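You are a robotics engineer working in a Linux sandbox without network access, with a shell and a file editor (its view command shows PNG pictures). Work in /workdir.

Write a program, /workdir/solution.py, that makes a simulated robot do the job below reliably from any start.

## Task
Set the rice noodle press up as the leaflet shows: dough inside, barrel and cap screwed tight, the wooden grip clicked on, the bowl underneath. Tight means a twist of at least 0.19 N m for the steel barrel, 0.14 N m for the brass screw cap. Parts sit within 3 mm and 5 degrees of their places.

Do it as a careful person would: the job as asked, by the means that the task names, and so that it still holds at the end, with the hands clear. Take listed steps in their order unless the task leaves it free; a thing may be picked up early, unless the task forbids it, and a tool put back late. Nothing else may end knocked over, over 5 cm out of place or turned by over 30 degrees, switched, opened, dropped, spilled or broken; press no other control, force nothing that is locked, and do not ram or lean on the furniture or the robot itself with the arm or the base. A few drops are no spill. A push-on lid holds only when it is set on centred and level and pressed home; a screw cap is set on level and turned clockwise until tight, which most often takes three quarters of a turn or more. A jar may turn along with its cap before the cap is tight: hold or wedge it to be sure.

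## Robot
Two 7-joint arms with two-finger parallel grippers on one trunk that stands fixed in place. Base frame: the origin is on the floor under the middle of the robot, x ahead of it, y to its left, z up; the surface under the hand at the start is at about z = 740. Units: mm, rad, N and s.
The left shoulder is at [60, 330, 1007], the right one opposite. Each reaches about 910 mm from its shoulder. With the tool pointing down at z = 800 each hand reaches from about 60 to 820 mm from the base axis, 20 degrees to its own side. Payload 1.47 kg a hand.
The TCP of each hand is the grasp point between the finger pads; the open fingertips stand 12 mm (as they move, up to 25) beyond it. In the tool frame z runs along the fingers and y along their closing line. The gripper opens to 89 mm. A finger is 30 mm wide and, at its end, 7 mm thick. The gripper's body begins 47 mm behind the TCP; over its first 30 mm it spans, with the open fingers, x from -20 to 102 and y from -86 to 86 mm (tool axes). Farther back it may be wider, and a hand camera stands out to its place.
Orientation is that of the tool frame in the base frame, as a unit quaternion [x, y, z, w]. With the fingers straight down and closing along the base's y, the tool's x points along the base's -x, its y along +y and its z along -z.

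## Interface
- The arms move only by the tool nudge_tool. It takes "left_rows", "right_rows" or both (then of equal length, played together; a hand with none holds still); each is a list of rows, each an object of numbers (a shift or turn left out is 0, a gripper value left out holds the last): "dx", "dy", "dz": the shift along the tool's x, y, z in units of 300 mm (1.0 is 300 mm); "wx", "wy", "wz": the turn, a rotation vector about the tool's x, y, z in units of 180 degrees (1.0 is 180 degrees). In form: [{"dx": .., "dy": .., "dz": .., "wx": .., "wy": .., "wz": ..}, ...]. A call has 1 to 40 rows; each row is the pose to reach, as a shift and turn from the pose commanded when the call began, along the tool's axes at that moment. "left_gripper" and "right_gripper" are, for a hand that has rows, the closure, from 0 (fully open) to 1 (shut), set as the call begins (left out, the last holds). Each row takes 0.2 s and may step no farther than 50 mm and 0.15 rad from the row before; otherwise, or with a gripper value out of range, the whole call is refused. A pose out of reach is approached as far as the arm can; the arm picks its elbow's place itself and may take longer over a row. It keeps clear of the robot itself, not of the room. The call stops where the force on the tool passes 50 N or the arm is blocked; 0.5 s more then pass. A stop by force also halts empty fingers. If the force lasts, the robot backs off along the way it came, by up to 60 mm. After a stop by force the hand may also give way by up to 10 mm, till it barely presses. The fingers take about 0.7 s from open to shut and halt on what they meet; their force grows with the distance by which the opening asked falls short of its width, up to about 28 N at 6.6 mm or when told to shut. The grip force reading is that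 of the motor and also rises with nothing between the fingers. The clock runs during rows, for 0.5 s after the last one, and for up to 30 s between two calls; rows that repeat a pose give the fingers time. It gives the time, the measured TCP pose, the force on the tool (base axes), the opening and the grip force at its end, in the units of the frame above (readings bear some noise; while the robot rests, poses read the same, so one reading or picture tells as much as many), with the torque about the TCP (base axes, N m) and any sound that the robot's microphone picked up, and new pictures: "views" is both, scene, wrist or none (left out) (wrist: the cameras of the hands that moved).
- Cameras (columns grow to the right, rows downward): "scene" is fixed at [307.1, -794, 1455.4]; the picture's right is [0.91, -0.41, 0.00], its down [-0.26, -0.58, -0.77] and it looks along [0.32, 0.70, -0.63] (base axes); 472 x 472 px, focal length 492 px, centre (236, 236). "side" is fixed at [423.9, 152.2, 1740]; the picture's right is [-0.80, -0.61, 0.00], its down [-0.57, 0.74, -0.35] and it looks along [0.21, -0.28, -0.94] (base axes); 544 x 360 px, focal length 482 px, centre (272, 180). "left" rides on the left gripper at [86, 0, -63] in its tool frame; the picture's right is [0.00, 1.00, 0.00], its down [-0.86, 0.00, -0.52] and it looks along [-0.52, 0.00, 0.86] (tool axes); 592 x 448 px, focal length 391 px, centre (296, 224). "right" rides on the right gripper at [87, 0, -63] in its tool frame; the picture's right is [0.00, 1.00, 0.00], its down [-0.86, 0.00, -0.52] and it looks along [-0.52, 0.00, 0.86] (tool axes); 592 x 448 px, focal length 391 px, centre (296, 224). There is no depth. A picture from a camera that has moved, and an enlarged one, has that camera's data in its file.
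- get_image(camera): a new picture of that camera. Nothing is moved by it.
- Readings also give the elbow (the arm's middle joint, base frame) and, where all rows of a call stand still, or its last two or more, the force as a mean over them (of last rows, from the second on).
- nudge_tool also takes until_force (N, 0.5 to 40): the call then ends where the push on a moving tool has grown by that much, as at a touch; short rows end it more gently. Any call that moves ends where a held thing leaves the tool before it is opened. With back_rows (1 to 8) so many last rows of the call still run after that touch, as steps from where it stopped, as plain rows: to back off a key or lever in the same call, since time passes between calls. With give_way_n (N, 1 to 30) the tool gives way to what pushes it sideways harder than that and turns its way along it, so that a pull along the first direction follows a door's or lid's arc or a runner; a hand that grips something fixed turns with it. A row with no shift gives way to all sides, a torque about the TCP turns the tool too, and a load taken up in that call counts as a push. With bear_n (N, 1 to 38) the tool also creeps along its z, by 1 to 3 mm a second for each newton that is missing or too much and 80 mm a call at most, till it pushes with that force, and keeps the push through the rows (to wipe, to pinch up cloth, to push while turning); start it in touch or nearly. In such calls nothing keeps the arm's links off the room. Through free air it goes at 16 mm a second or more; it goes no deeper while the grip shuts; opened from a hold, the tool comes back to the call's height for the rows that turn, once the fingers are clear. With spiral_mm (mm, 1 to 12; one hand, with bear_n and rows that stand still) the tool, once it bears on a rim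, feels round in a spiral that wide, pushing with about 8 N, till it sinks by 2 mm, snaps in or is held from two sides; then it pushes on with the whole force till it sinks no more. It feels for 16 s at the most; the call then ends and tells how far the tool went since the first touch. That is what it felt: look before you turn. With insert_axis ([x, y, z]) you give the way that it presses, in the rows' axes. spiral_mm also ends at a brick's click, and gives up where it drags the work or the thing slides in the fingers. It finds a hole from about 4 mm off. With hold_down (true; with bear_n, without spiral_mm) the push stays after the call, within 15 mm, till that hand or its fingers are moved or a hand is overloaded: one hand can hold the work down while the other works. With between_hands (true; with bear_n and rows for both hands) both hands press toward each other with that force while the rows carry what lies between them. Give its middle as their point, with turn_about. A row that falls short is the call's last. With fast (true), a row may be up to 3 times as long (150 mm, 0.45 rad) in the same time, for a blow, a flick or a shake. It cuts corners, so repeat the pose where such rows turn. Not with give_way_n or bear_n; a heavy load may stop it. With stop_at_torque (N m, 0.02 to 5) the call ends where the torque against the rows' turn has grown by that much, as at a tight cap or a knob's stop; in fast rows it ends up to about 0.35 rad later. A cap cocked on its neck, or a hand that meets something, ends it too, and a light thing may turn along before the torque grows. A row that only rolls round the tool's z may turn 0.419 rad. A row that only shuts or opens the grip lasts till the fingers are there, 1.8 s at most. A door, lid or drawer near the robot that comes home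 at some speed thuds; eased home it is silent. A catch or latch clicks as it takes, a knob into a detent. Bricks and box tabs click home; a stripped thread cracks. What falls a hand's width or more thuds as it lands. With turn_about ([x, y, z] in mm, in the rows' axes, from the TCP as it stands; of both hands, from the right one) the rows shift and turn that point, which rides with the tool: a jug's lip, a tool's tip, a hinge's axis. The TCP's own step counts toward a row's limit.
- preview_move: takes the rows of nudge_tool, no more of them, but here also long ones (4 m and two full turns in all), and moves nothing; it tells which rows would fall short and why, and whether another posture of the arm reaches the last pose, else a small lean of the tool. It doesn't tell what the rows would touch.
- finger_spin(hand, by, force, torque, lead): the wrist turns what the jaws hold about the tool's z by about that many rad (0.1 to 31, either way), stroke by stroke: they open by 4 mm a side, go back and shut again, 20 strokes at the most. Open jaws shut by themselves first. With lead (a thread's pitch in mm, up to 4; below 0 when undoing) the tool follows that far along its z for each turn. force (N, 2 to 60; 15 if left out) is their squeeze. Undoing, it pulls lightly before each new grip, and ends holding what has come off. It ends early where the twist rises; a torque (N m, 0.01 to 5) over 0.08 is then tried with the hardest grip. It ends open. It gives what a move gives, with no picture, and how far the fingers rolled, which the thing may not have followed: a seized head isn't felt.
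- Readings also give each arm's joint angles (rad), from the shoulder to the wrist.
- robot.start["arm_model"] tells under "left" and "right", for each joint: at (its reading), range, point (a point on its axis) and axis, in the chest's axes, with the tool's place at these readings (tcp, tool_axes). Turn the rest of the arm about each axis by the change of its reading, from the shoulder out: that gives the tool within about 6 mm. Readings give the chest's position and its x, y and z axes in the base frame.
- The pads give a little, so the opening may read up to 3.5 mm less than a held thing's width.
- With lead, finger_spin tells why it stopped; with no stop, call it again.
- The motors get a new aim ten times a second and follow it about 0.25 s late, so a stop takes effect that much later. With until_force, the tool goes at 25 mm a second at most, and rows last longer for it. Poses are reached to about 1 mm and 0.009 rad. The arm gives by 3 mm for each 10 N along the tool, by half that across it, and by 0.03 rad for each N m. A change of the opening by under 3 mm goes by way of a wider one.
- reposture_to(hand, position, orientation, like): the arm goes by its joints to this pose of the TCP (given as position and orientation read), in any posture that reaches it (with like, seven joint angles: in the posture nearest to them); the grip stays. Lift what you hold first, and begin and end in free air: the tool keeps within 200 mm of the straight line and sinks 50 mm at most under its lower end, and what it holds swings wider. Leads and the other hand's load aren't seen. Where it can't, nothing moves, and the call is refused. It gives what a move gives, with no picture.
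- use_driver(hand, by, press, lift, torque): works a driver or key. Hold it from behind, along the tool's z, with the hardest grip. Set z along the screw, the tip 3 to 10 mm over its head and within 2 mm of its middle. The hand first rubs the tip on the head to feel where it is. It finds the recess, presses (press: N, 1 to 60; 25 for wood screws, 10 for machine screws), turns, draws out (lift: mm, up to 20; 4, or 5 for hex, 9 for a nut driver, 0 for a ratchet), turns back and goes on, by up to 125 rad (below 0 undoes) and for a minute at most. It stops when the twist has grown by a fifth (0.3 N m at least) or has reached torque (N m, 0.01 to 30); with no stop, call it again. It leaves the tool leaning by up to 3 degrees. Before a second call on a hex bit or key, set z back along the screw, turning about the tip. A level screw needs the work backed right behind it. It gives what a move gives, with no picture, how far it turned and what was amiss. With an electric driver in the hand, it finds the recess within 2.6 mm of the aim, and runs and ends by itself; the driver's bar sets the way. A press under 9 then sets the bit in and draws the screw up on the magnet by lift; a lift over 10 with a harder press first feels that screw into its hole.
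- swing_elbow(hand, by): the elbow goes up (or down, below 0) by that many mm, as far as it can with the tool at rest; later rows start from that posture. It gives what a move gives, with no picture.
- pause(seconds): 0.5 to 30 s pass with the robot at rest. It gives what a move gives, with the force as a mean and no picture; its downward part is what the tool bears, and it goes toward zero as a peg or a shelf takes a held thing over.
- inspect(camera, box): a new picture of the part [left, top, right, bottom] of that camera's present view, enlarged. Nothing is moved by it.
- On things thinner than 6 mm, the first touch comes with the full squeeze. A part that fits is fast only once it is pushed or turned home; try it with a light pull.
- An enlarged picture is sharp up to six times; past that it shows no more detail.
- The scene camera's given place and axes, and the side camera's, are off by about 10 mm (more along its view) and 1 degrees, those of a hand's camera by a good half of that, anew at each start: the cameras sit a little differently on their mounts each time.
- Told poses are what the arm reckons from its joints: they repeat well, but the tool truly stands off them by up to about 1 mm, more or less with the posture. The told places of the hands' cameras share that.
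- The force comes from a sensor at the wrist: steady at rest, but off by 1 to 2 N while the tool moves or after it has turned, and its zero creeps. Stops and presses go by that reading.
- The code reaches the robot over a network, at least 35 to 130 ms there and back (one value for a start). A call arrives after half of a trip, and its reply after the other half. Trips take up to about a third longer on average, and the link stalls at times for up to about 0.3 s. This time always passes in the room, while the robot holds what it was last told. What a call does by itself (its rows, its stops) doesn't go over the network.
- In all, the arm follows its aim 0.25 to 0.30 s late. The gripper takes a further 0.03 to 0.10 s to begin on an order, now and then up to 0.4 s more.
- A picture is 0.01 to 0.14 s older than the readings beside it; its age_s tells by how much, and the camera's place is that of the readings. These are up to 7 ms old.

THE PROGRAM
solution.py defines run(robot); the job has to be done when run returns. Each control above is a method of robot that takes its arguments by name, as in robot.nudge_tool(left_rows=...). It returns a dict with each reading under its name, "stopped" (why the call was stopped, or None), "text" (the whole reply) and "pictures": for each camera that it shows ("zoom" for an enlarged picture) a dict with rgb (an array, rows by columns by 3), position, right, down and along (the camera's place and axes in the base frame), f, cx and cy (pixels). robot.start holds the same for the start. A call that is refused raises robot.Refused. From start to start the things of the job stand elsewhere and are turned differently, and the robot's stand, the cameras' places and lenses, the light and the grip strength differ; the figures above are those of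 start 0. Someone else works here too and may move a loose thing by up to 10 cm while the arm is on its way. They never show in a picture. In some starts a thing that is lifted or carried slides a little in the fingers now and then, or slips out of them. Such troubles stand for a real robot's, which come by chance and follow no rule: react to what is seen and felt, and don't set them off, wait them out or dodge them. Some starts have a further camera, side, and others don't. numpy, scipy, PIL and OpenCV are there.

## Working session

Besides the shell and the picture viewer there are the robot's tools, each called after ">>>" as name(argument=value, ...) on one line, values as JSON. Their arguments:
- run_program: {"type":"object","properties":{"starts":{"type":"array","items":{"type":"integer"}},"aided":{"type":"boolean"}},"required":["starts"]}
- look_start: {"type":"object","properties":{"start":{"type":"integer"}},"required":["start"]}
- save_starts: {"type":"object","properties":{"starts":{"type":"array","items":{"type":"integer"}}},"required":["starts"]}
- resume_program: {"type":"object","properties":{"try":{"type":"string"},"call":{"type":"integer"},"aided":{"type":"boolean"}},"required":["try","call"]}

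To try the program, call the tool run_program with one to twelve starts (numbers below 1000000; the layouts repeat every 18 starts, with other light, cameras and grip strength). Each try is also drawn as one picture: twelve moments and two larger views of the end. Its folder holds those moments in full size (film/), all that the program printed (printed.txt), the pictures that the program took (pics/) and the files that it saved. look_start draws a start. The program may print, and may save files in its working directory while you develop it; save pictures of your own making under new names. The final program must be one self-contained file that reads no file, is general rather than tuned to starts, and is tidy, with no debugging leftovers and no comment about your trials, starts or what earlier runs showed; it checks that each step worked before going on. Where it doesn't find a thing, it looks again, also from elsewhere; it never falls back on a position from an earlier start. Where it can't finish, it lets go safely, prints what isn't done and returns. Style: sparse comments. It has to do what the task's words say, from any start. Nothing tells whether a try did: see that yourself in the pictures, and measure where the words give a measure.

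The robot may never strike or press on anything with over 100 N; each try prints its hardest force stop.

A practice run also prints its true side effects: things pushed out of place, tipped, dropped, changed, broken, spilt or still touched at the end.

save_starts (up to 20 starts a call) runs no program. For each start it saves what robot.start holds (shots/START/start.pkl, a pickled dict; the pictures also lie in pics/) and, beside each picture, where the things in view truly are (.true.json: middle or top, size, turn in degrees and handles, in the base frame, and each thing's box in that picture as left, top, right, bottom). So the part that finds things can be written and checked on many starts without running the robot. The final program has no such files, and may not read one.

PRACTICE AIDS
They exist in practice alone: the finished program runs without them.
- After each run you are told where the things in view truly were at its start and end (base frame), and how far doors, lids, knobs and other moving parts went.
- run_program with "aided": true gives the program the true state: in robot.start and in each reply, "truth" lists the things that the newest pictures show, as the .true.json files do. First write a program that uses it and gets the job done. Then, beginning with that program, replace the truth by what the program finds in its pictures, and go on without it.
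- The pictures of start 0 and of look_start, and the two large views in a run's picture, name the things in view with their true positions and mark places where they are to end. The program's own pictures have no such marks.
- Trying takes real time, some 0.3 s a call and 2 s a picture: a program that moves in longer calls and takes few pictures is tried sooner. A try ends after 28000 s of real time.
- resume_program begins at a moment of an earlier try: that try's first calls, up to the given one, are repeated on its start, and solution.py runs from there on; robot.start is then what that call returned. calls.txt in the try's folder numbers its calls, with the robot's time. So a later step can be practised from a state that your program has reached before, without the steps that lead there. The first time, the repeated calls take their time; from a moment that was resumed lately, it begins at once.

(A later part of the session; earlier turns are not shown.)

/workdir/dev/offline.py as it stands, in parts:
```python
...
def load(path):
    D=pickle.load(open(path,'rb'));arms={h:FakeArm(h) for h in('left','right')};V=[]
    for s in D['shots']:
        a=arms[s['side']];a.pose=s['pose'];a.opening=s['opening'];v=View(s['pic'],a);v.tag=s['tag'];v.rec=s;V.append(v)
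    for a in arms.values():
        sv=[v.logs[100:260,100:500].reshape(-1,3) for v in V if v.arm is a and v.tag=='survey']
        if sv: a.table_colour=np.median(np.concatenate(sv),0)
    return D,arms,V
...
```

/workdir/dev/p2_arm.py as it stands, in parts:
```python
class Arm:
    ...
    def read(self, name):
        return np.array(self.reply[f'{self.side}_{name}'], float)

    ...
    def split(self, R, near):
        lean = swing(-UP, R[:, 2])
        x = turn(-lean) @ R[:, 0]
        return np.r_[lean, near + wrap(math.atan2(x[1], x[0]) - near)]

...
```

>>> run_program(starts=[20001,20002,20003,20004,20005,20006,20007,20008,20009])

```text
start 20001: the program ran to its end; ended at 570 s after 230 calls; force stops 0; side effects: none; picture: runs/042_start20001/film.png
truly, at the start (base frame, mm): brass noodle disc middle [624.0, 123.0, 748.0], turned 127.0 degrees; roll of rice dough middle [774.0, 199.0, 765.0], turned 97.0 degrees; press plunger middle [579.0, -39.0, 782.0], turned -41.0 degrees; blue-rimmed rice bowl middle [711.0, -368.0, 763.0], turned 12.0 degrees; steel barrel middle [755.0, 60.0, 787.0], turned 100.0 degrees; brass screw cap middle [624.0, -233.0, 750.0], turned -109.0 degrees; wooden palm grip middle [480.0, -19.0, 759.0], turned 47.0 degrees; blue dough plate middle [721.0, 216.0, 742.0], turned -96.0 degrees
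truly, at the end (base frame, mm): brass noodle disc middle [650.0, -49.0, 833.0], turned 106.0 degrees; roll of rice dough middle [650.0, -51.0, 863.0], turned 47.0 degrees; press plunger middle [651.0, -51.0, 928.0], turned -60.0 degrees; blue-rimmed rice bowl middle [650.0, -50.0, 763.0], turned 30.0 degrees; steel barrel middle [650.0, -50.0, 873.0], turned 70.0 degrees; brass screw cap middle [650.0, -50.0, 919.0], turned -89.0 degrees; wooden palm grip middle [651.0, -51.0, 978.0], turned 27.0 degrees

start 20002: the program ran to its end; ended at 578 s after 232 calls; force stops 0; side effects: none; picture: runs/042_start20002/film.png
truly, at the start (base frame, mm): brass noodle disc middle [754.0, 9.0, 748.0], turned 159.0 degrees; roll of rice dough middle [736.0, -77.0, 762.0], turned 82.0 degrees; press plunger middle [704.0, -304.0, 782.0], turned 88.0 degrees; blue-rimmed rice bowl middle [774.0, -421.0, 763.0], turned 125.0 degrees; steel barrel middle [661.0, 216.0, 787.0], turned 179.0 degrees; brass screw cap middle [547.0, -321.0, 750.0], turned -87.0 degrees; wooden palm grip middle [766.0, -228.0, 759.0], turned -96.0 degrees; blue dough plate middle [730.0, 110.0, 742.0], turned -90.0 degrees
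truly, at the end (base frame, mm): brass noodle disc middle [650.0, -99.0, 833.0], turned 119.0 degrees; roll of rice dough middle [651.0, -101.0, 863.0], turned 144.0 degrees; press plunger middle [651.0, -100.0, 928.0], turned 108.0 degrees; blue-rimmed rice bowl middle [649.0, -100.0, 763.0], turned 156.0 degrees; steel barrel middle [650.0, -100.0, 873.0], turned 140.0 degrees; brass screw cap middle [650.0, -100.0, 919.0], turned -71.0 degrees; wooden palm grip middle [651.0, -100.0, 978.0], turned -86.0 degrees

start 20003: the program ran to its end; ended at 479 s after 198 calls; force stops 0; side effects: none; picture: runs/042_start20003/film.png
truly, at the start (base frame, mm): brass noodle disc middle [582.0, 225.0, 748.0], turned 52.0 degrees; roll of rice dough middle [751.0, 111.0, 762.0], turned -161.0 degrees; press plunger middle [711.0, 19.0, 782.0], turned 146.0 degrees; blue-rimmed rice bowl middle [506.0, -373.0, 763.0], turned -175.0 degrees; steel barrel middle [696.0, 339.0, 787.0], turned 20.0 degrees; brass screw cap middle [539.0, -90.0, 750.0], turned 177.0 degrees; wooden palm grip middle [689.0, -192.0, 759.0], turned 129.0 degrees
truly, at the end (base frame, mm): brass noodle disc middle [650.0, 0.0, 833.0], turned 31.0 degrees; roll of rice dough middle [652.0, 1.0, 863.0], turned 169.0 degrees; press plunger middle [650.0, 1.0, 928.0], turned -154.0 degrees; blue-rimmed rice bowl middle [649.0, 0.0, 763.0], turned -166.0 degrees; steel barrel middle [650.0, 0.0, 873.0], turned -10.0 degrees; brass screw cap middle [650.0, 0.0, 919.0], turned -172.0 degrees; wooden palm grip middle [650.0, 1.0, 978.0], turned 158.0 degrees

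start 20004: the program ran to its end; ended at 562 s after 224 calls; force stops 0; side effects: none; picture: runs/042_start20004/film.png
truly, at the start (base frame, mm): brass noodle disc middle [808.0, 72.0, 748.0], turned -68.0 degrees; roll of rice dough middle [639.0, 233.0, 762.0], turned 4.0 degrees; press plunger middle [503.0, -162.0, 782.0], turned -19.0 degrees; blue-rimmed rice bowl middle [752.0, -369.0, 763.0], turned 59.0 degrees; steel barrel middle [494.0, -52.0, 787.0], turned -77.0 degrees; brass screw cap middle [716.0, -224.0, 750.0], turned -110.0 degrees; wooden palm grip middle [724.0, -122.0, 759.0], turned -86.0 degrees
truly, at the end (base frame, mm): brass noodle disc middle [650.0, 50.0, 833.0], turned -79.0 degrees; roll of rice dough middle [651.0, 50.0, 863.0], turned -16.0 degrees; press plunger middle [650.0, 51.0, 928.0], turned 10.0 degrees; blue-rimmed rice bowl middle [650.0, 50.0, 763.0], turned 102.0 degrees; steel barrel middle [650.0, 50.0, 873.0], turned -87.0 degrees; brass screw cap middle [650.0, 50.0, 919.0], turned -74.0 degrees; wooden palm grip middle [650.0, 51.0, 978.0], turned -66.0 degrees

start 20005: the program ran to its end; ended at 539 s after 218 calls; force stops 0; side effects: none; picture: runs/042_start20005/film.png
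truly, at the start (base frame, mm): brass noodle disc middle [590.0, 112.0, 748.0], turned -27.0 degrees; roll of rice dough middle [441.0, -102.0, 762.0], turned -100.0 degrees; press plunger middle [553.0, -68.0, 782.0], turned 55.0 degrees; blue-rimmed rice bowl middle [707.0, -466.0, 763.0], turned 153.0 degrees; steel barrel middle [541.0, 210.0, 787.0], turned 149.0 degrees; brass screw cap middle [688.0, -281.0, 750.0], turned -114.0 degrees; wooden palm grip middle [763.0, -85.0, 759.0], turned 159.0 degrees; blue dough plate middle [730.0, 110.0, 742.0], turned -90.0 degrees
truly, at the end (base frame, mm): brass noodle disc middle [650.0, -99.0, 833.0], turned -59.0 degrees; roll of rice dough middle [650.0, -98.0, 863.0], turned -118.0 degrees; press plunger middle [650.0, -99.0, 928.0], turned 45.0 degrees; blue-rimmed rice bowl middle [650.0, -100.0, 763.0], turned 177.0 degrees; steel barrel middle [650.0, -100.0, 873.0], turned 109.0 degrees; brass screw cap middle [650.0, -100.0, 919.0], turned -94.0 degrees; wooden palm grip middle [650.0, -99.0, 978.0], turned 159.0 degrees

start 20006: the program ran to its end; ended at 483 s after 208 calls; force stops 0; side effects: none; picture: runs/042_start20006/film.png
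truly, at the start (base frame, mm): brass noodle disc middle [749.0, 332.0, 748.0], turned -84.0 degrees; roll of rice dough middle [449.0, 480.0, 762.0], turned -111.0 degrees; press plunger middle [807.0, 58.0, 782.0], turned 71.0 degrees; blue-rimmed rice bowl middle [573.0, -87.0, 763.0], turned -176.0 degrees; steel barrel middle [585.0, 311.0, 787.0], turned -159.0 degrees; brass screw cap middle [598.0, 96.0, 750.0], turned 76.0 degrees; wooden palm grip middle [769.0, 178.0, 759.0], turned 171.0 degrees
truly, at the end (base frame, mm): brass noodle disc middle [649.0, 301.0, 833.0], turned -84.0 degrees; roll of rice dough middle [650.0, 301.0, 863.0], turned -128.0 degrees; press plunger middle [650.0, 300.0, 928.0], turned 91.0 degrees; blue-rimmed rice bowl middle [651.0, 300.0, 763.0], turned -150.0 degrees; steel barrel middle [650.0, 300.0, 873.0], turned -159.0 degrees; brass screw cap middle [650.0, 300.0, 919.0], turned 99.0 degrees; wooden palm grip middle [650.0, 300.0, 978.0], turned 171.0 degrees

start 20007: the program ran to its end; ended at 465 s after 194 calls; force stops 0; side effects: none; picture: runs/042_start20007/film.png
truly, at the start (base frame, mm): brass noodle disc middle [726.0, 187.0, 748.0], turned 50.0 degrees; roll of rice dough middle [640.0, 479.0, 762.0], turned 22.0 degrees; press plunger middle [510.0, -72.0, 782.0], turned -3.0 degrees; blue-rimmed rice bowl middle [748.0, -130.0, 763.0], turned -105.0 degrees; steel barrel middle [568.0, 198.0, 787.0], turned -118.0 degrees; brass screw cap middle [503.0, 66.0, 750.0], turned 106.0 degrees; wooden palm grip middle [752.0, 280.0, 759.0], turned 52.0 degrees; blue dough plate middle [730.0, 410.0, 742.0], turned -90.0 degrees
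truly, at the end (base frame, mm): brass noodle disc middle [651.0, 200.0, 833.0], turned 42.0 degrees; roll of rice dough middle [651.0, 201.0, 863.0], turned -3.0 degrees; press plunger middle [650.0, 199.0, 928.0], turned 28.0 degrees; blue-rimmed rice bowl middle [650.0, 200.0, 763.0], turned -130.0 degrees; steel barrel middle [650.0, 200.0, 873.0], turned -119.0 degrees; brass screw cap middle [650.0, 200.0, 919.0], turned 127.0 degrees; wooden palm grip middle [650.0, 199.0, 978.0], turned 52.0 degrees

start 20008: the program ran to its end; ended at 589 s after 230 calls; force stops 0; side effects: none; picture: runs/042_start20008/film.png
truly, at the start (base frame, mm): brass noodle disc middle [791.0, 176.0, 748.0], turned 77.0 degrees; roll of rice dough middle [704.0, 54.0, 762.0], turned -3.0 degrees; press plunger middle [546.0, -104.0, 782.0], turned 17.0 degrees; blue-rimmed rice bowl middle [535.0, -346.0, 763.0], turned 160.0 degrees; steel barrel middle [556.0, 184.0, 787.0], turned -159.0 degrees; brass screw cap middle [741.0, -89.0, 750.0], turned -91.0 degrees; wooden palm grip middle [670.0, -272.0, 759.0], turned -51.0 degrees
truly, at the end (base frame, mm): brass noodle disc middle [650.0, 50.0, 833.0], turned 56.0 degrees; roll of rice dough middle [651.0, 52.0, 863.0], turned -75.0 degrees; press plunger middle [649.0, 51.0, 928.0], turned 35.0 degrees; blue-rimmed rice bowl middle [650.0, 50.0, 763.0], turned 177.0 degrees; steel barrel middle [650.0, 50.0, 873.0], turned -169.0 degrees; brass screw cap middle [650.0, 50.0, 919.0], turned -29.0 degrees; wooden palm grip middle [649.0, 51.0, 978.0], turned -22.0 degrees
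Trying again: the dough has left the fingers.

start 20009: the program ran to its end; ended at 546 s after 224 calls; force stops 0; side effects: none; picture: runs/042_start20009/film.png
truly, at the start (base frame, mm): brass noodle disc middle [566.0, 134.0, 748.0], turned -119.0 degrees; roll of rice dough middle [577.0, 359.0, 762.0], turned 135.0 degrees; press plunger middle [683.0, -105.0, 782.0], turned -157.0 degrees; blue-rimmed rice bowl middle [639.0, -292.0, 763.0], turned -153.0 degrees; steel barrel middle [563.0, 257.0, 787.0], turned 128.0 degrees; brass screw cap middle [538.0, 44.0, 750.0], turned 93.0 degrees; wooden palm grip middle [761.0, 99.0, 759.0], turned -46.0 degrees
truly, at the end (base frame, mm): brass noodle disc middle [650.0, 100.0, 833.0], turned -143.0 degrees; roll of rice dough middle [650.0, 101.0, 863.0], turned 99.0 degrees; press plunger middle [651.0, 101.0, 928.0], turned -127.0 degrees; blue-rimmed rice bowl middle [650.0, 102.0, 763.0], turned -125.0 degrees; steel barrel middle [650.0, 100.0, 873.0], turned 118.0 degrees; brass screw cap middle [650.0, 100.0, 919.0], turned 109.0 degrees; wooden palm grip middle [651.0, 101.0, 978.0], turned 14.0 degrees
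Trying again: the dough has left the fingers.
```

```bash
cd /workdir; python3 - <<'E'
import glob,pickle,re,numpy as np
np.set_printoptions(suppress=True,precision=1,linewidth=200)
Y=[-100,0,0,-50,-100,0,50,-100,300,200,50,100,0,0,0,0,0,0]
E=[]
for p in sorted(glob.glob('runs/028*')+glob.glob('runs/029*')+glob.glob('runs/031*')+glob.glob('runs/034*')+glob.glob('runs/037*')):
    c=np.array([650,Y[int(p.split('start')[1])%18]]);L=open(p+'/log.txt').read()
    M=re.findall(r'dough offset \[(.*?)\] true \[(.*?)\]',L)
    if not M: continue
    rec=pickle.load(open(p+'/rec.pkl','rb'));last=[v['truth']['dough']['centre'] for v in rec['views'] if 'dough' in v['truth']][-1]
    seq=[(np.array(a.split(),float),np.array(b.split(','),float)-c) for a,b in M];E+=[a-b for a,b in seq]
    print(p[5:],' '.join('%s/%s'%(a,b) for a,b in seq),'end',np.array(last[:2])-c)
E=np.array(E);print(E.mean(0),E.std(0))
E
```

```text
029_start23 [-0.8  1. ]/[-1.  1.] end [-1.  1.]
029_start24 [-0.5 -0.8]/[0. 0.] end [0. 0.]
029_start25 [2.5 2.5]/[3. 2.] [-0.2 -0.2]/[0. 0.] end [0. 0.]
029_start26 [-0.2 -0.8]/[0. 0.] end [0. 0.]
029_start27 [0.8 0.8]/[1. 1.] end [1. 1.]
029_start28 [1.8 1. ]/[2. 1.] [0.5 0. ]/[1. 0.] end [1. 0.]
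029_start29 [-0.8  0.8]/[-1.  1.] end [0. 1.]
029_start30 [-1.8  2. ]/[-1.  2.] [0.5 1. ]/[1. 1.] end [1. 1.]
031_start31 [-0.8 -2.5]/[-1. -2.] [-0.2 -1. ]/[-1. -1.] end [ 0. -1.]
031_start32 [0.2 0.2]/[1. 0.] end [1. 1.]
031_start33 [-3.8 -1.2]/[-3. -2.] [-0.8 -0.8]/[-1. -1.] end [-1. -1.]
031_start34 [1.  3.8]/[1. 4.] [-0.5  0.8]/[0. 1.] end [0. 1.]
031_start35 [3.  0.2]/[3. 0.] [0.2 0. ]/[1. 0.] end [1. 0.]
031_start38 [0.  0.5]/[0. 1.] end [1. 1.]
034_start34 [-3.2 -0.2]/[-3.  0.] [-0.8  0.2]/[-1.  0.] end [-1.  1.]
034_start36 [0. 1.]/[0. 2.] end [0. 2.]
034_start37 [-1.   0.8]/[-1.  1.] end [-1.  1.]
034_start39 [-2. -2.]/[-2. -2.] [ 0.2 -0.2]/[0. 0.] end [0. 0.]
034_start40 [-0.8 -1.8]/[-1. -2.] [-0.2 -0.8]/[ 0. -1.] end [ 0. -1.]
034_start41 [2.8 0.5]/[3. 1.] [0.5 1. ]/[1. 1.] end [1. 1.]
034_start42 [0.5 3.2]/[1. 3.] [0.8 1. ]/[1. 1.] end [1. 1.]
034_start43 [-0.2  0.8]/[0. 1.] end [0. 1.]
037_start1003 [-2.5 -1.8]/[-2. -2.] [-1.  -0.5]/[-1. -1.] end [-1. -1.]
037_start1015 [1.2 0.2]/[1. 0.] end [1. 0.]
[-0.2 -0.1] [0.4 0.4]
```

>>> run_program(starts=[20010,20011,20012,20013,20014,20015,20016,20017,20018])

```text
start 20010: the program ran to its end; ended at 517 s after 203 calls; force stops 0; side effects: none; picture: runs/043_start20010/film.png
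truly, at the start (base frame, mm): brass noodle disc middle [621.0, 256.0, 748.0], turned -165.0 degrees; roll of rice dough middle [557.0, 183.0, 762.0], turned 120.0 degrees; press plunger middle [747.0, 46.0, 782.0], turned 77.0 degrees; blue-rimmed rice bowl middle [743.0, -359.0, 763.0], turned -160.0 degrees; steel barrel middle [503.0, 329.0, 787.0], turned -76.0 degrees; brass screw cap middle [740.0, -194.0, 750.0], turned 157.0 degrees; wooden palm grip middle [487.0, -302.0, 759.0], turned -118.0 degrees
truly, at the end (base frame, mm): brass noodle disc middle [651.0, 0.0, 833.0], turned 175.0 degrees; roll of rice dough middle [650.0, 0.0, 863.0], turned 105.0 degrees; press plunger middle [651.0, 0.0, 928.0], turned 97.0 degrees; blue-rimmed rice bowl middle [649.0, 0.0, 763.0], turned -137.0 degrees; steel barrel middle [650.0, 0.0, 873.0], turned -97.0 degrees; brass screw cap middle [650.0, 0.0, 919.0], turned -172.0 degrees; wooden palm grip middle [651.0, 0.0, 978.0], turned -68.0 degrees
Trying again: the barrel is not where it was.

start 20011: the program ran to its end; ended at 492 s after 214 calls; force stops 0; side effects: none; picture: runs/043_start20011/film.png
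truly, at the start (base frame, mm): brass noodle disc middle [723.0, 359.0, 748.0], turned -168.0 degrees; roll of rice dough middle [793.0, 59.0, 762.0], turned 42.0 degrees; press plunger middle [616.0, 145.0, 782.0], turned 61.0 degrees; blue-rimmed rice bowl middle [676.0, -371.0, 763.0], turned 90.0 degrees; steel barrel middle [599.0, 350.0, 787.0], turned 129.0 degrees; brass screw cap middle [516.0, -13.0, 750.0], turned -87.0 degrees; wooden palm grip middle [651.0, -233.0, 759.0], turned 179.0 degrees
truly, at the end (base frame, mm): brass noodle disc middle [650.0, 1.0, 833.0], turned 161.0 degrees; roll of rice dough middle [650.0, 1.0, 863.0], turned 18.0 degrees; press plunger middle [650.0, 1.0, 928.0], turned 42.0 degrees; blue-rimmed rice bowl middle [649.0, 1.0, 763.0], turned 103.0 degrees; steel barrel middle [650.0, 0.0, 873.0], turned 99.0 degrees; brass screw cap middle [650.0, 0.0, 919.0], turned -97.0 degrees; wooden palm grip middle [651.0, 1.0, 978.0], turned -149.0 degrees

start 20012: the program ran to its end; ended at 465 s after 184 calls; force stops 0; side effects: none; picture: runs/043_start20012/film.png
truly, at the start (base frame, mm): brass noodle disc middle [602.0, 168.0, 748.0], turned -140.0 degrees; roll of rice dough middle [471.0, 272.0, 762.0], turned -133.0 degrees; press plunger middle [503.0, 70.0, 782.0], turned -81.0 degrees; blue-rimmed rice bowl middle [532.0, -267.0, 763.0], turned -140.0 degrees; steel barrel middle [755.0, 26.0, 787.0], turned -116.0 degrees; brass screw cap middle [514.0, -31.0, 750.0], turned -68.0 degrees; wooden palm grip middle [714.0, -195.0, 759.0], turned 151.0 degrees; blue dough plate middle [730.0, 210.0, 742.0], turned -90.0 degrees
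truly, at the end (base frame, mm): brass noodle disc middle [649.0, 1.0, 833.0], turned -151.0 degrees; roll of rice dough middle [652.0, 0.0, 863.0], turned -154.0 degrees; press plunger middle [650.0, 0.0, 928.0], turned -82.0 degrees; blue-rimmed rice bowl middle [650.0, 1.0, 763.0], turned -133.0 degrees; steel barrel middle [650.0, 0.0, 873.0], turned -136.0 degrees; brass screw cap middle [650.0, 0.0, 919.0], turned -79.0 degrees; wooden palm grip middle [650.0, 0.0, 978.0], turned -179.0 degrees

start 20013: the program ran to its end; ended at 655 s after 276 calls; force stops 0; side effects: none; picture: runs/043_start20013/film.png
truly, at the start (base frame, mm): brass noodle disc middle [607.0, 299.0, 748.0], turned -79.0 degrees; roll of rice dough middle [603.0, 191.0, 766.0], turned 56.0 degrees; press plunger middle [763.0, -121.0, 782.0], turned -2.0 degrees; blue-rimmed rice bowl middle [662.0, -361.0, 763.0], turned 47.0 degrees; steel barrel middle [495.0, 219.0, 787.0], turned -20.0 degrees; brass screw cap middle [740.0, 17.0, 750.0], turned 87.0 degrees; wooden palm grip middle [522.0, 59.0, 759.0], turned 138.0 degrees
truly, at the end (base frame, mm): brass noodle disc middle [650.0, 0.0, 833.0], turned -109.0 degrees; roll of rice dough middle [650.0, 1.0, 863.0], turned 31.0 degrees; press plunger middle [651.0, 0.0, 928.0], turned 27.0 degrees; blue-rimmed rice bowl middle [649.0, 1.0, 763.0], turned 52.0 degrees; steel barrel middle [650.0, 0.0, 873.0], turned -40.0 degrees; brass screw cap middle [650.0, 0.0, 919.0], turned 119.0 degrees; wooden palm grip middle [651.0, 0.0, 978.0], turned 138.0 degrees
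Trying again: the plunger has left the fingers.
Trying again: the cap is not where it was.

start 20014: the program ran to its end; ended at 480 s after 199 calls; force stops 0; side effects: none; picture: runs/043_start20014/film.png
truly, at the start (base frame, mm): brass noodle disc middle [596.0, 183.0, 748.0], turned 1.0 degrees; roll of rice dough middle [495.0, 301.0, 762.0], turned 168.0 degrees; press plunger middle [746.0, 55.0, 782.0], turned -158.0 degrees; blue-rimmed rice bowl middle [783.0, -119.0, 763.0], turned 0.0 degrees; steel barrel middle [528.0, 72.0, 787.0], turned 11.0 degrees; brass screw cap middle [567.0, -265.0, 750.0], turned 88.0 degrees; wooden palm grip middle [511.0, -97.0, 759.0], turned -168.0 degrees
truly, at the end (base frame, mm): brass noodle disc middle [650.0, 1.0, 833.0], turned -9.0 degrees; roll of rice dough middle [650.0, -1.0, 863.0], turned 145.0 degrees; press plunger middle [651.0, 0.0, 928.0], turned -148.0 degrees; blue-rimmed rice bowl middle [649.0, 0.0, 763.0], turned 23.0 degrees; steel barrel middle [650.0, 0.0, 873.0], turned 22.0 degrees; brass screw cap middle [650.0, 0.0, 919.0], turned 119.0 degrees; wooden palm grip middle [651.0, 0.0, 978.0], turned -158.0 degrees

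start 20015: the program ran to its end; ended at 515 s after 203 calls; force stops 0; side effects: none; picture: runs/043_start20015/film.png
truly, at the start (base frame, mm): brass noodle disc middle [764.0, 51.0, 748.0], turned 170.0 degrees; roll of rice dough middle [619.0, 247.0, 762.0], turned 117.0 degrees; press plunger middle [439.0, -216.0, 782.0], turned 42.0 degrees; blue-rimmed rice bowl middle [732.0, -356.0, 763.0], turned -153.0 degrees; steel barrel middle [494.0, 135.0, 787.0], turned -148.0 degrees; brass screw cap middle [727.0, -186.0, 750.0], turned -157.0 degrees; wooden palm grip middle [610.0, 146.0, 759.0], turned -15.0 degrees; blue dough plate middle [730.0, 210.0, 742.0], turned -90.0 degrees
truly, at the end (base frame, mm): brass noodle disc middle [650.0, 0.0, 833.0], turned 151.0 degrees; roll of rice dough middle [650.0, -1.0, 863.0], turned 74.0 degrees; press plunger middle [650.0, 0.0, 928.0], turned 2.0 degrees; blue-rimmed rice bowl middle [650.0, 0.0, 763.0], turned -141.0 degrees; steel barrel middle [650.0, 0.0, 873.0], turned -149.0 degrees; brass screw cap middle [650.0, 0.0, 919.0], turned -128.0 degrees; wooden palm grip middle [650.0, 0.0, 978.0], turned -15.0 degrees

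start 20016: the program ran to its end; ended at 530 s after 211 calls; force stops 0; side effects: none; picture: runs/043_start20016/film.png
truly, at the start (base frame, mm): brass noodle disc middle [627.0, 175.0, 748.0], turned 116.0 degrees; roll of rice dough middle [578.0, 65.0, 762.0], turned -31.0 degrees; press plunger middle [763.0, -221.0, 782.0], turned 112.0 degrees; blue-rimmed rice bowl middle [719.0, -451.0, 763.0], turned 0.0 degrees; steel barrel middle [540.0, -122.0, 787.0], turned 165.0 degrees; brass screw cap middle [577.0, -393.0, 750.0], turned -145.0 degrees; wooden palm grip middle [780.0, -91.0, 759.0], turned 36.0 degrees
truly, at the end (base frame, mm): brass noodle disc middle [650.0, -99.0, 833.0], turned 96.0 degrees; roll of rice dough middle [650.0, -100.0, 863.0], turned -53.0 degrees; press plunger middle [651.0, -99.0, 928.0], turned 122.0 degrees; blue-rimmed rice bowl middle [651.0, -100.0, 763.0], turned 23.0 degrees; steel barrel middle [650.0, -100.0, 873.0], turned 161.0 degrees; brass screw cap middle [650.0, -100.0, 919.0], turned -130.0 degrees; wooden palm grip middle [651.0, -99.0, 978.0], turned -14.0 degrees
Trying again: the barrel is not where it was.

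start 20017: the program ran to its end; ended at 522 s after 211 calls; force stops 0; side effects: none; picture: runs/043_start20017/film.png
truly, at the start (base frame, mm): brass noodle disc middle [602.0, 243.0, 748.0], turned -72.0 degrees; roll of rice dough middle [730.0, 235.0, 767.0], turned 62.0 degrees; press plunger middle [554.0, -175.0, 782.0], turned 103.0 degrees; blue-rimmed rice bowl middle [579.0, -435.0, 763.0], turned -19.0 degrees; steel barrel middle [714.0, 20.0, 787.0], turned -141.0 degrees; brass screw cap middle [635.0, -169.0, 750.0], turned -151.0 degrees; wooden palm grip middle [758.0, -81.0, 759.0], turned 15.0 degrees
truly, at the end (base frame, mm): brass noodle disc middle [651.0, 0.0, 833.0], turned -72.0 degrees; roll of rice dough middle [652.0, 1.0, 863.0], turned 38.0 degrees; press plunger middle [651.0, 1.0, 928.0], turned 122.0 degrees; blue-rimmed rice bowl middle [649.0, 1.0, 763.0], turned 4.0 degrees; steel barrel middle [650.0, 0.0, 873.0], turned 179.0 degrees; brass screw cap middle [650.0, 0.0, 919.0], turned -129.0 degrees; wooden palm grip middle [651.0, 1.0, 978.0], turned 35.0 degrees
Trying again: the disc is not where it was.

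start 20018: the program ran to its end; ended at 558 s after 231 calls; force stops 0; side effects: none; picture: runs/043_start20018/film.png
truly, at the start (base frame, mm): brass noodle disc middle [461.0, 244.0, 748.0], turned 25.0 degrees; roll of rice dough middle [642.0, 142.0, 758.0], turned -178.0 degrees; press plunger middle [524.0, -118.0, 782.0], turned -159.0 degrees; blue-rimmed rice bowl middle [624.0, -447.0, 763.0], turned -151.0 degrees; steel barrel middle [691.0, 334.0, 787.0], turned 164.0 degrees; brass screw cap middle [596.0, -263.0, 750.0], turned -106.0 degrees; wooden palm grip middle [917.0, -286.0, 759.0], turned -123.0 degrees
truly, at the end (base frame, mm): brass noodle disc middle [650.0, 1.0, 833.0], turned 4.0 degrees; roll of rice dough middle [650.0, 1.0, 863.0], turned -117.0 degrees; press plunger middle [651.0, 1.0, 928.0], turned -149.0 degrees; blue-rimmed rice bowl middle [650.0, 1.0, 763.0], turned -128.0 degrees; steel barrel middle [650.0, 0.0, 873.0], turned 134.0 degrees; brass screw cap middle [650.0, 0.0, 919.0], turned -76.0 degrees; wooden palm grip middle [651.0, 1.0, 978.0], turned -103.0 degrees
```

```bash
cd /workdir; md5sum solution.py /tmp/final_v2.py runs/043_start20018/solution.py runs/042_start20001/solution.py; grep -nE "open\(|pickle|truth|print\(" solution.py; cat runs/04[23]_*/printed.txt | sort | uniq -c; for d in runs/04[23]_*; do echo -n "$(grep -c finger_spin $d/calls.txt) "; done
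```

```text
1b9aa54b1828753b2ad909299492c866  solution.py
1b9aa54b1828753b2ad909299492c866  /tmp/final_v2.py
1b9aa54b1828753b2ad909299492c866  runs/043_start20018/solution.py
1b9aa54b1828753b2ad909299492c866  runs/042_start20001/solution.py
1760:                print(f'Trying again: {trouble}.')
1788:        print(f'Not done: {", ".join(left)} ({trouble}).')
      2 Trying again: the barrel is not where it was.
      1 Trying again: the cap is not where it was.
      1 Trying again: the disc is not where it was.
      2 Trying again: the dough has left the fingers.
      1 Trying again: the plunger has left the fingers.
2 2 2 2 2 2 2 2 2 2 2 2 2 2 2 2 2 2 
```

View /workdir/runs/043_start20013/film.png

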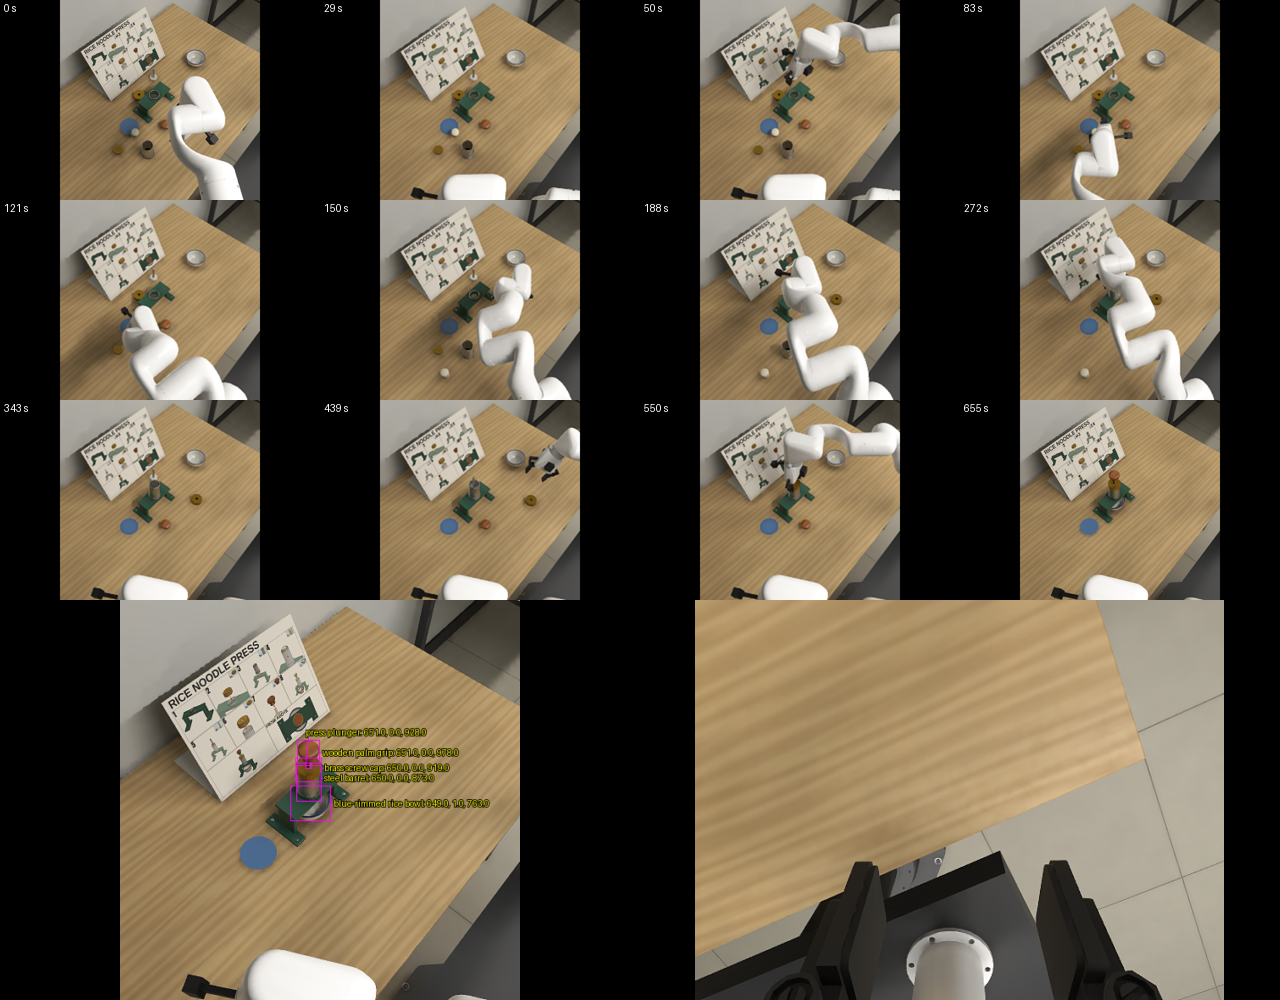

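```bash
cd /workdir && md5sum solution.py /tmp/final_v2.py && python3 -c "import ast;ast.parse(open('solution.py').read());print('parses')" && wc -l solution.py && grep -nE "truth|open\(|pickle|\.true\.json|imread|imwrite|np\.load" solution.py; grep -n "print(" solution.py
```

```text
1b9aa54b1828753b2ad909299492c866  solution.py
1b9aa54b1828753b2ad909299492c866  /tmp/final_v2.py
parses
1790 solution.py
1760:                print(f'Trying again: {trouble}.')
1788:        print(f'Not done: {", ".join(left)} ({trouble}).')
```

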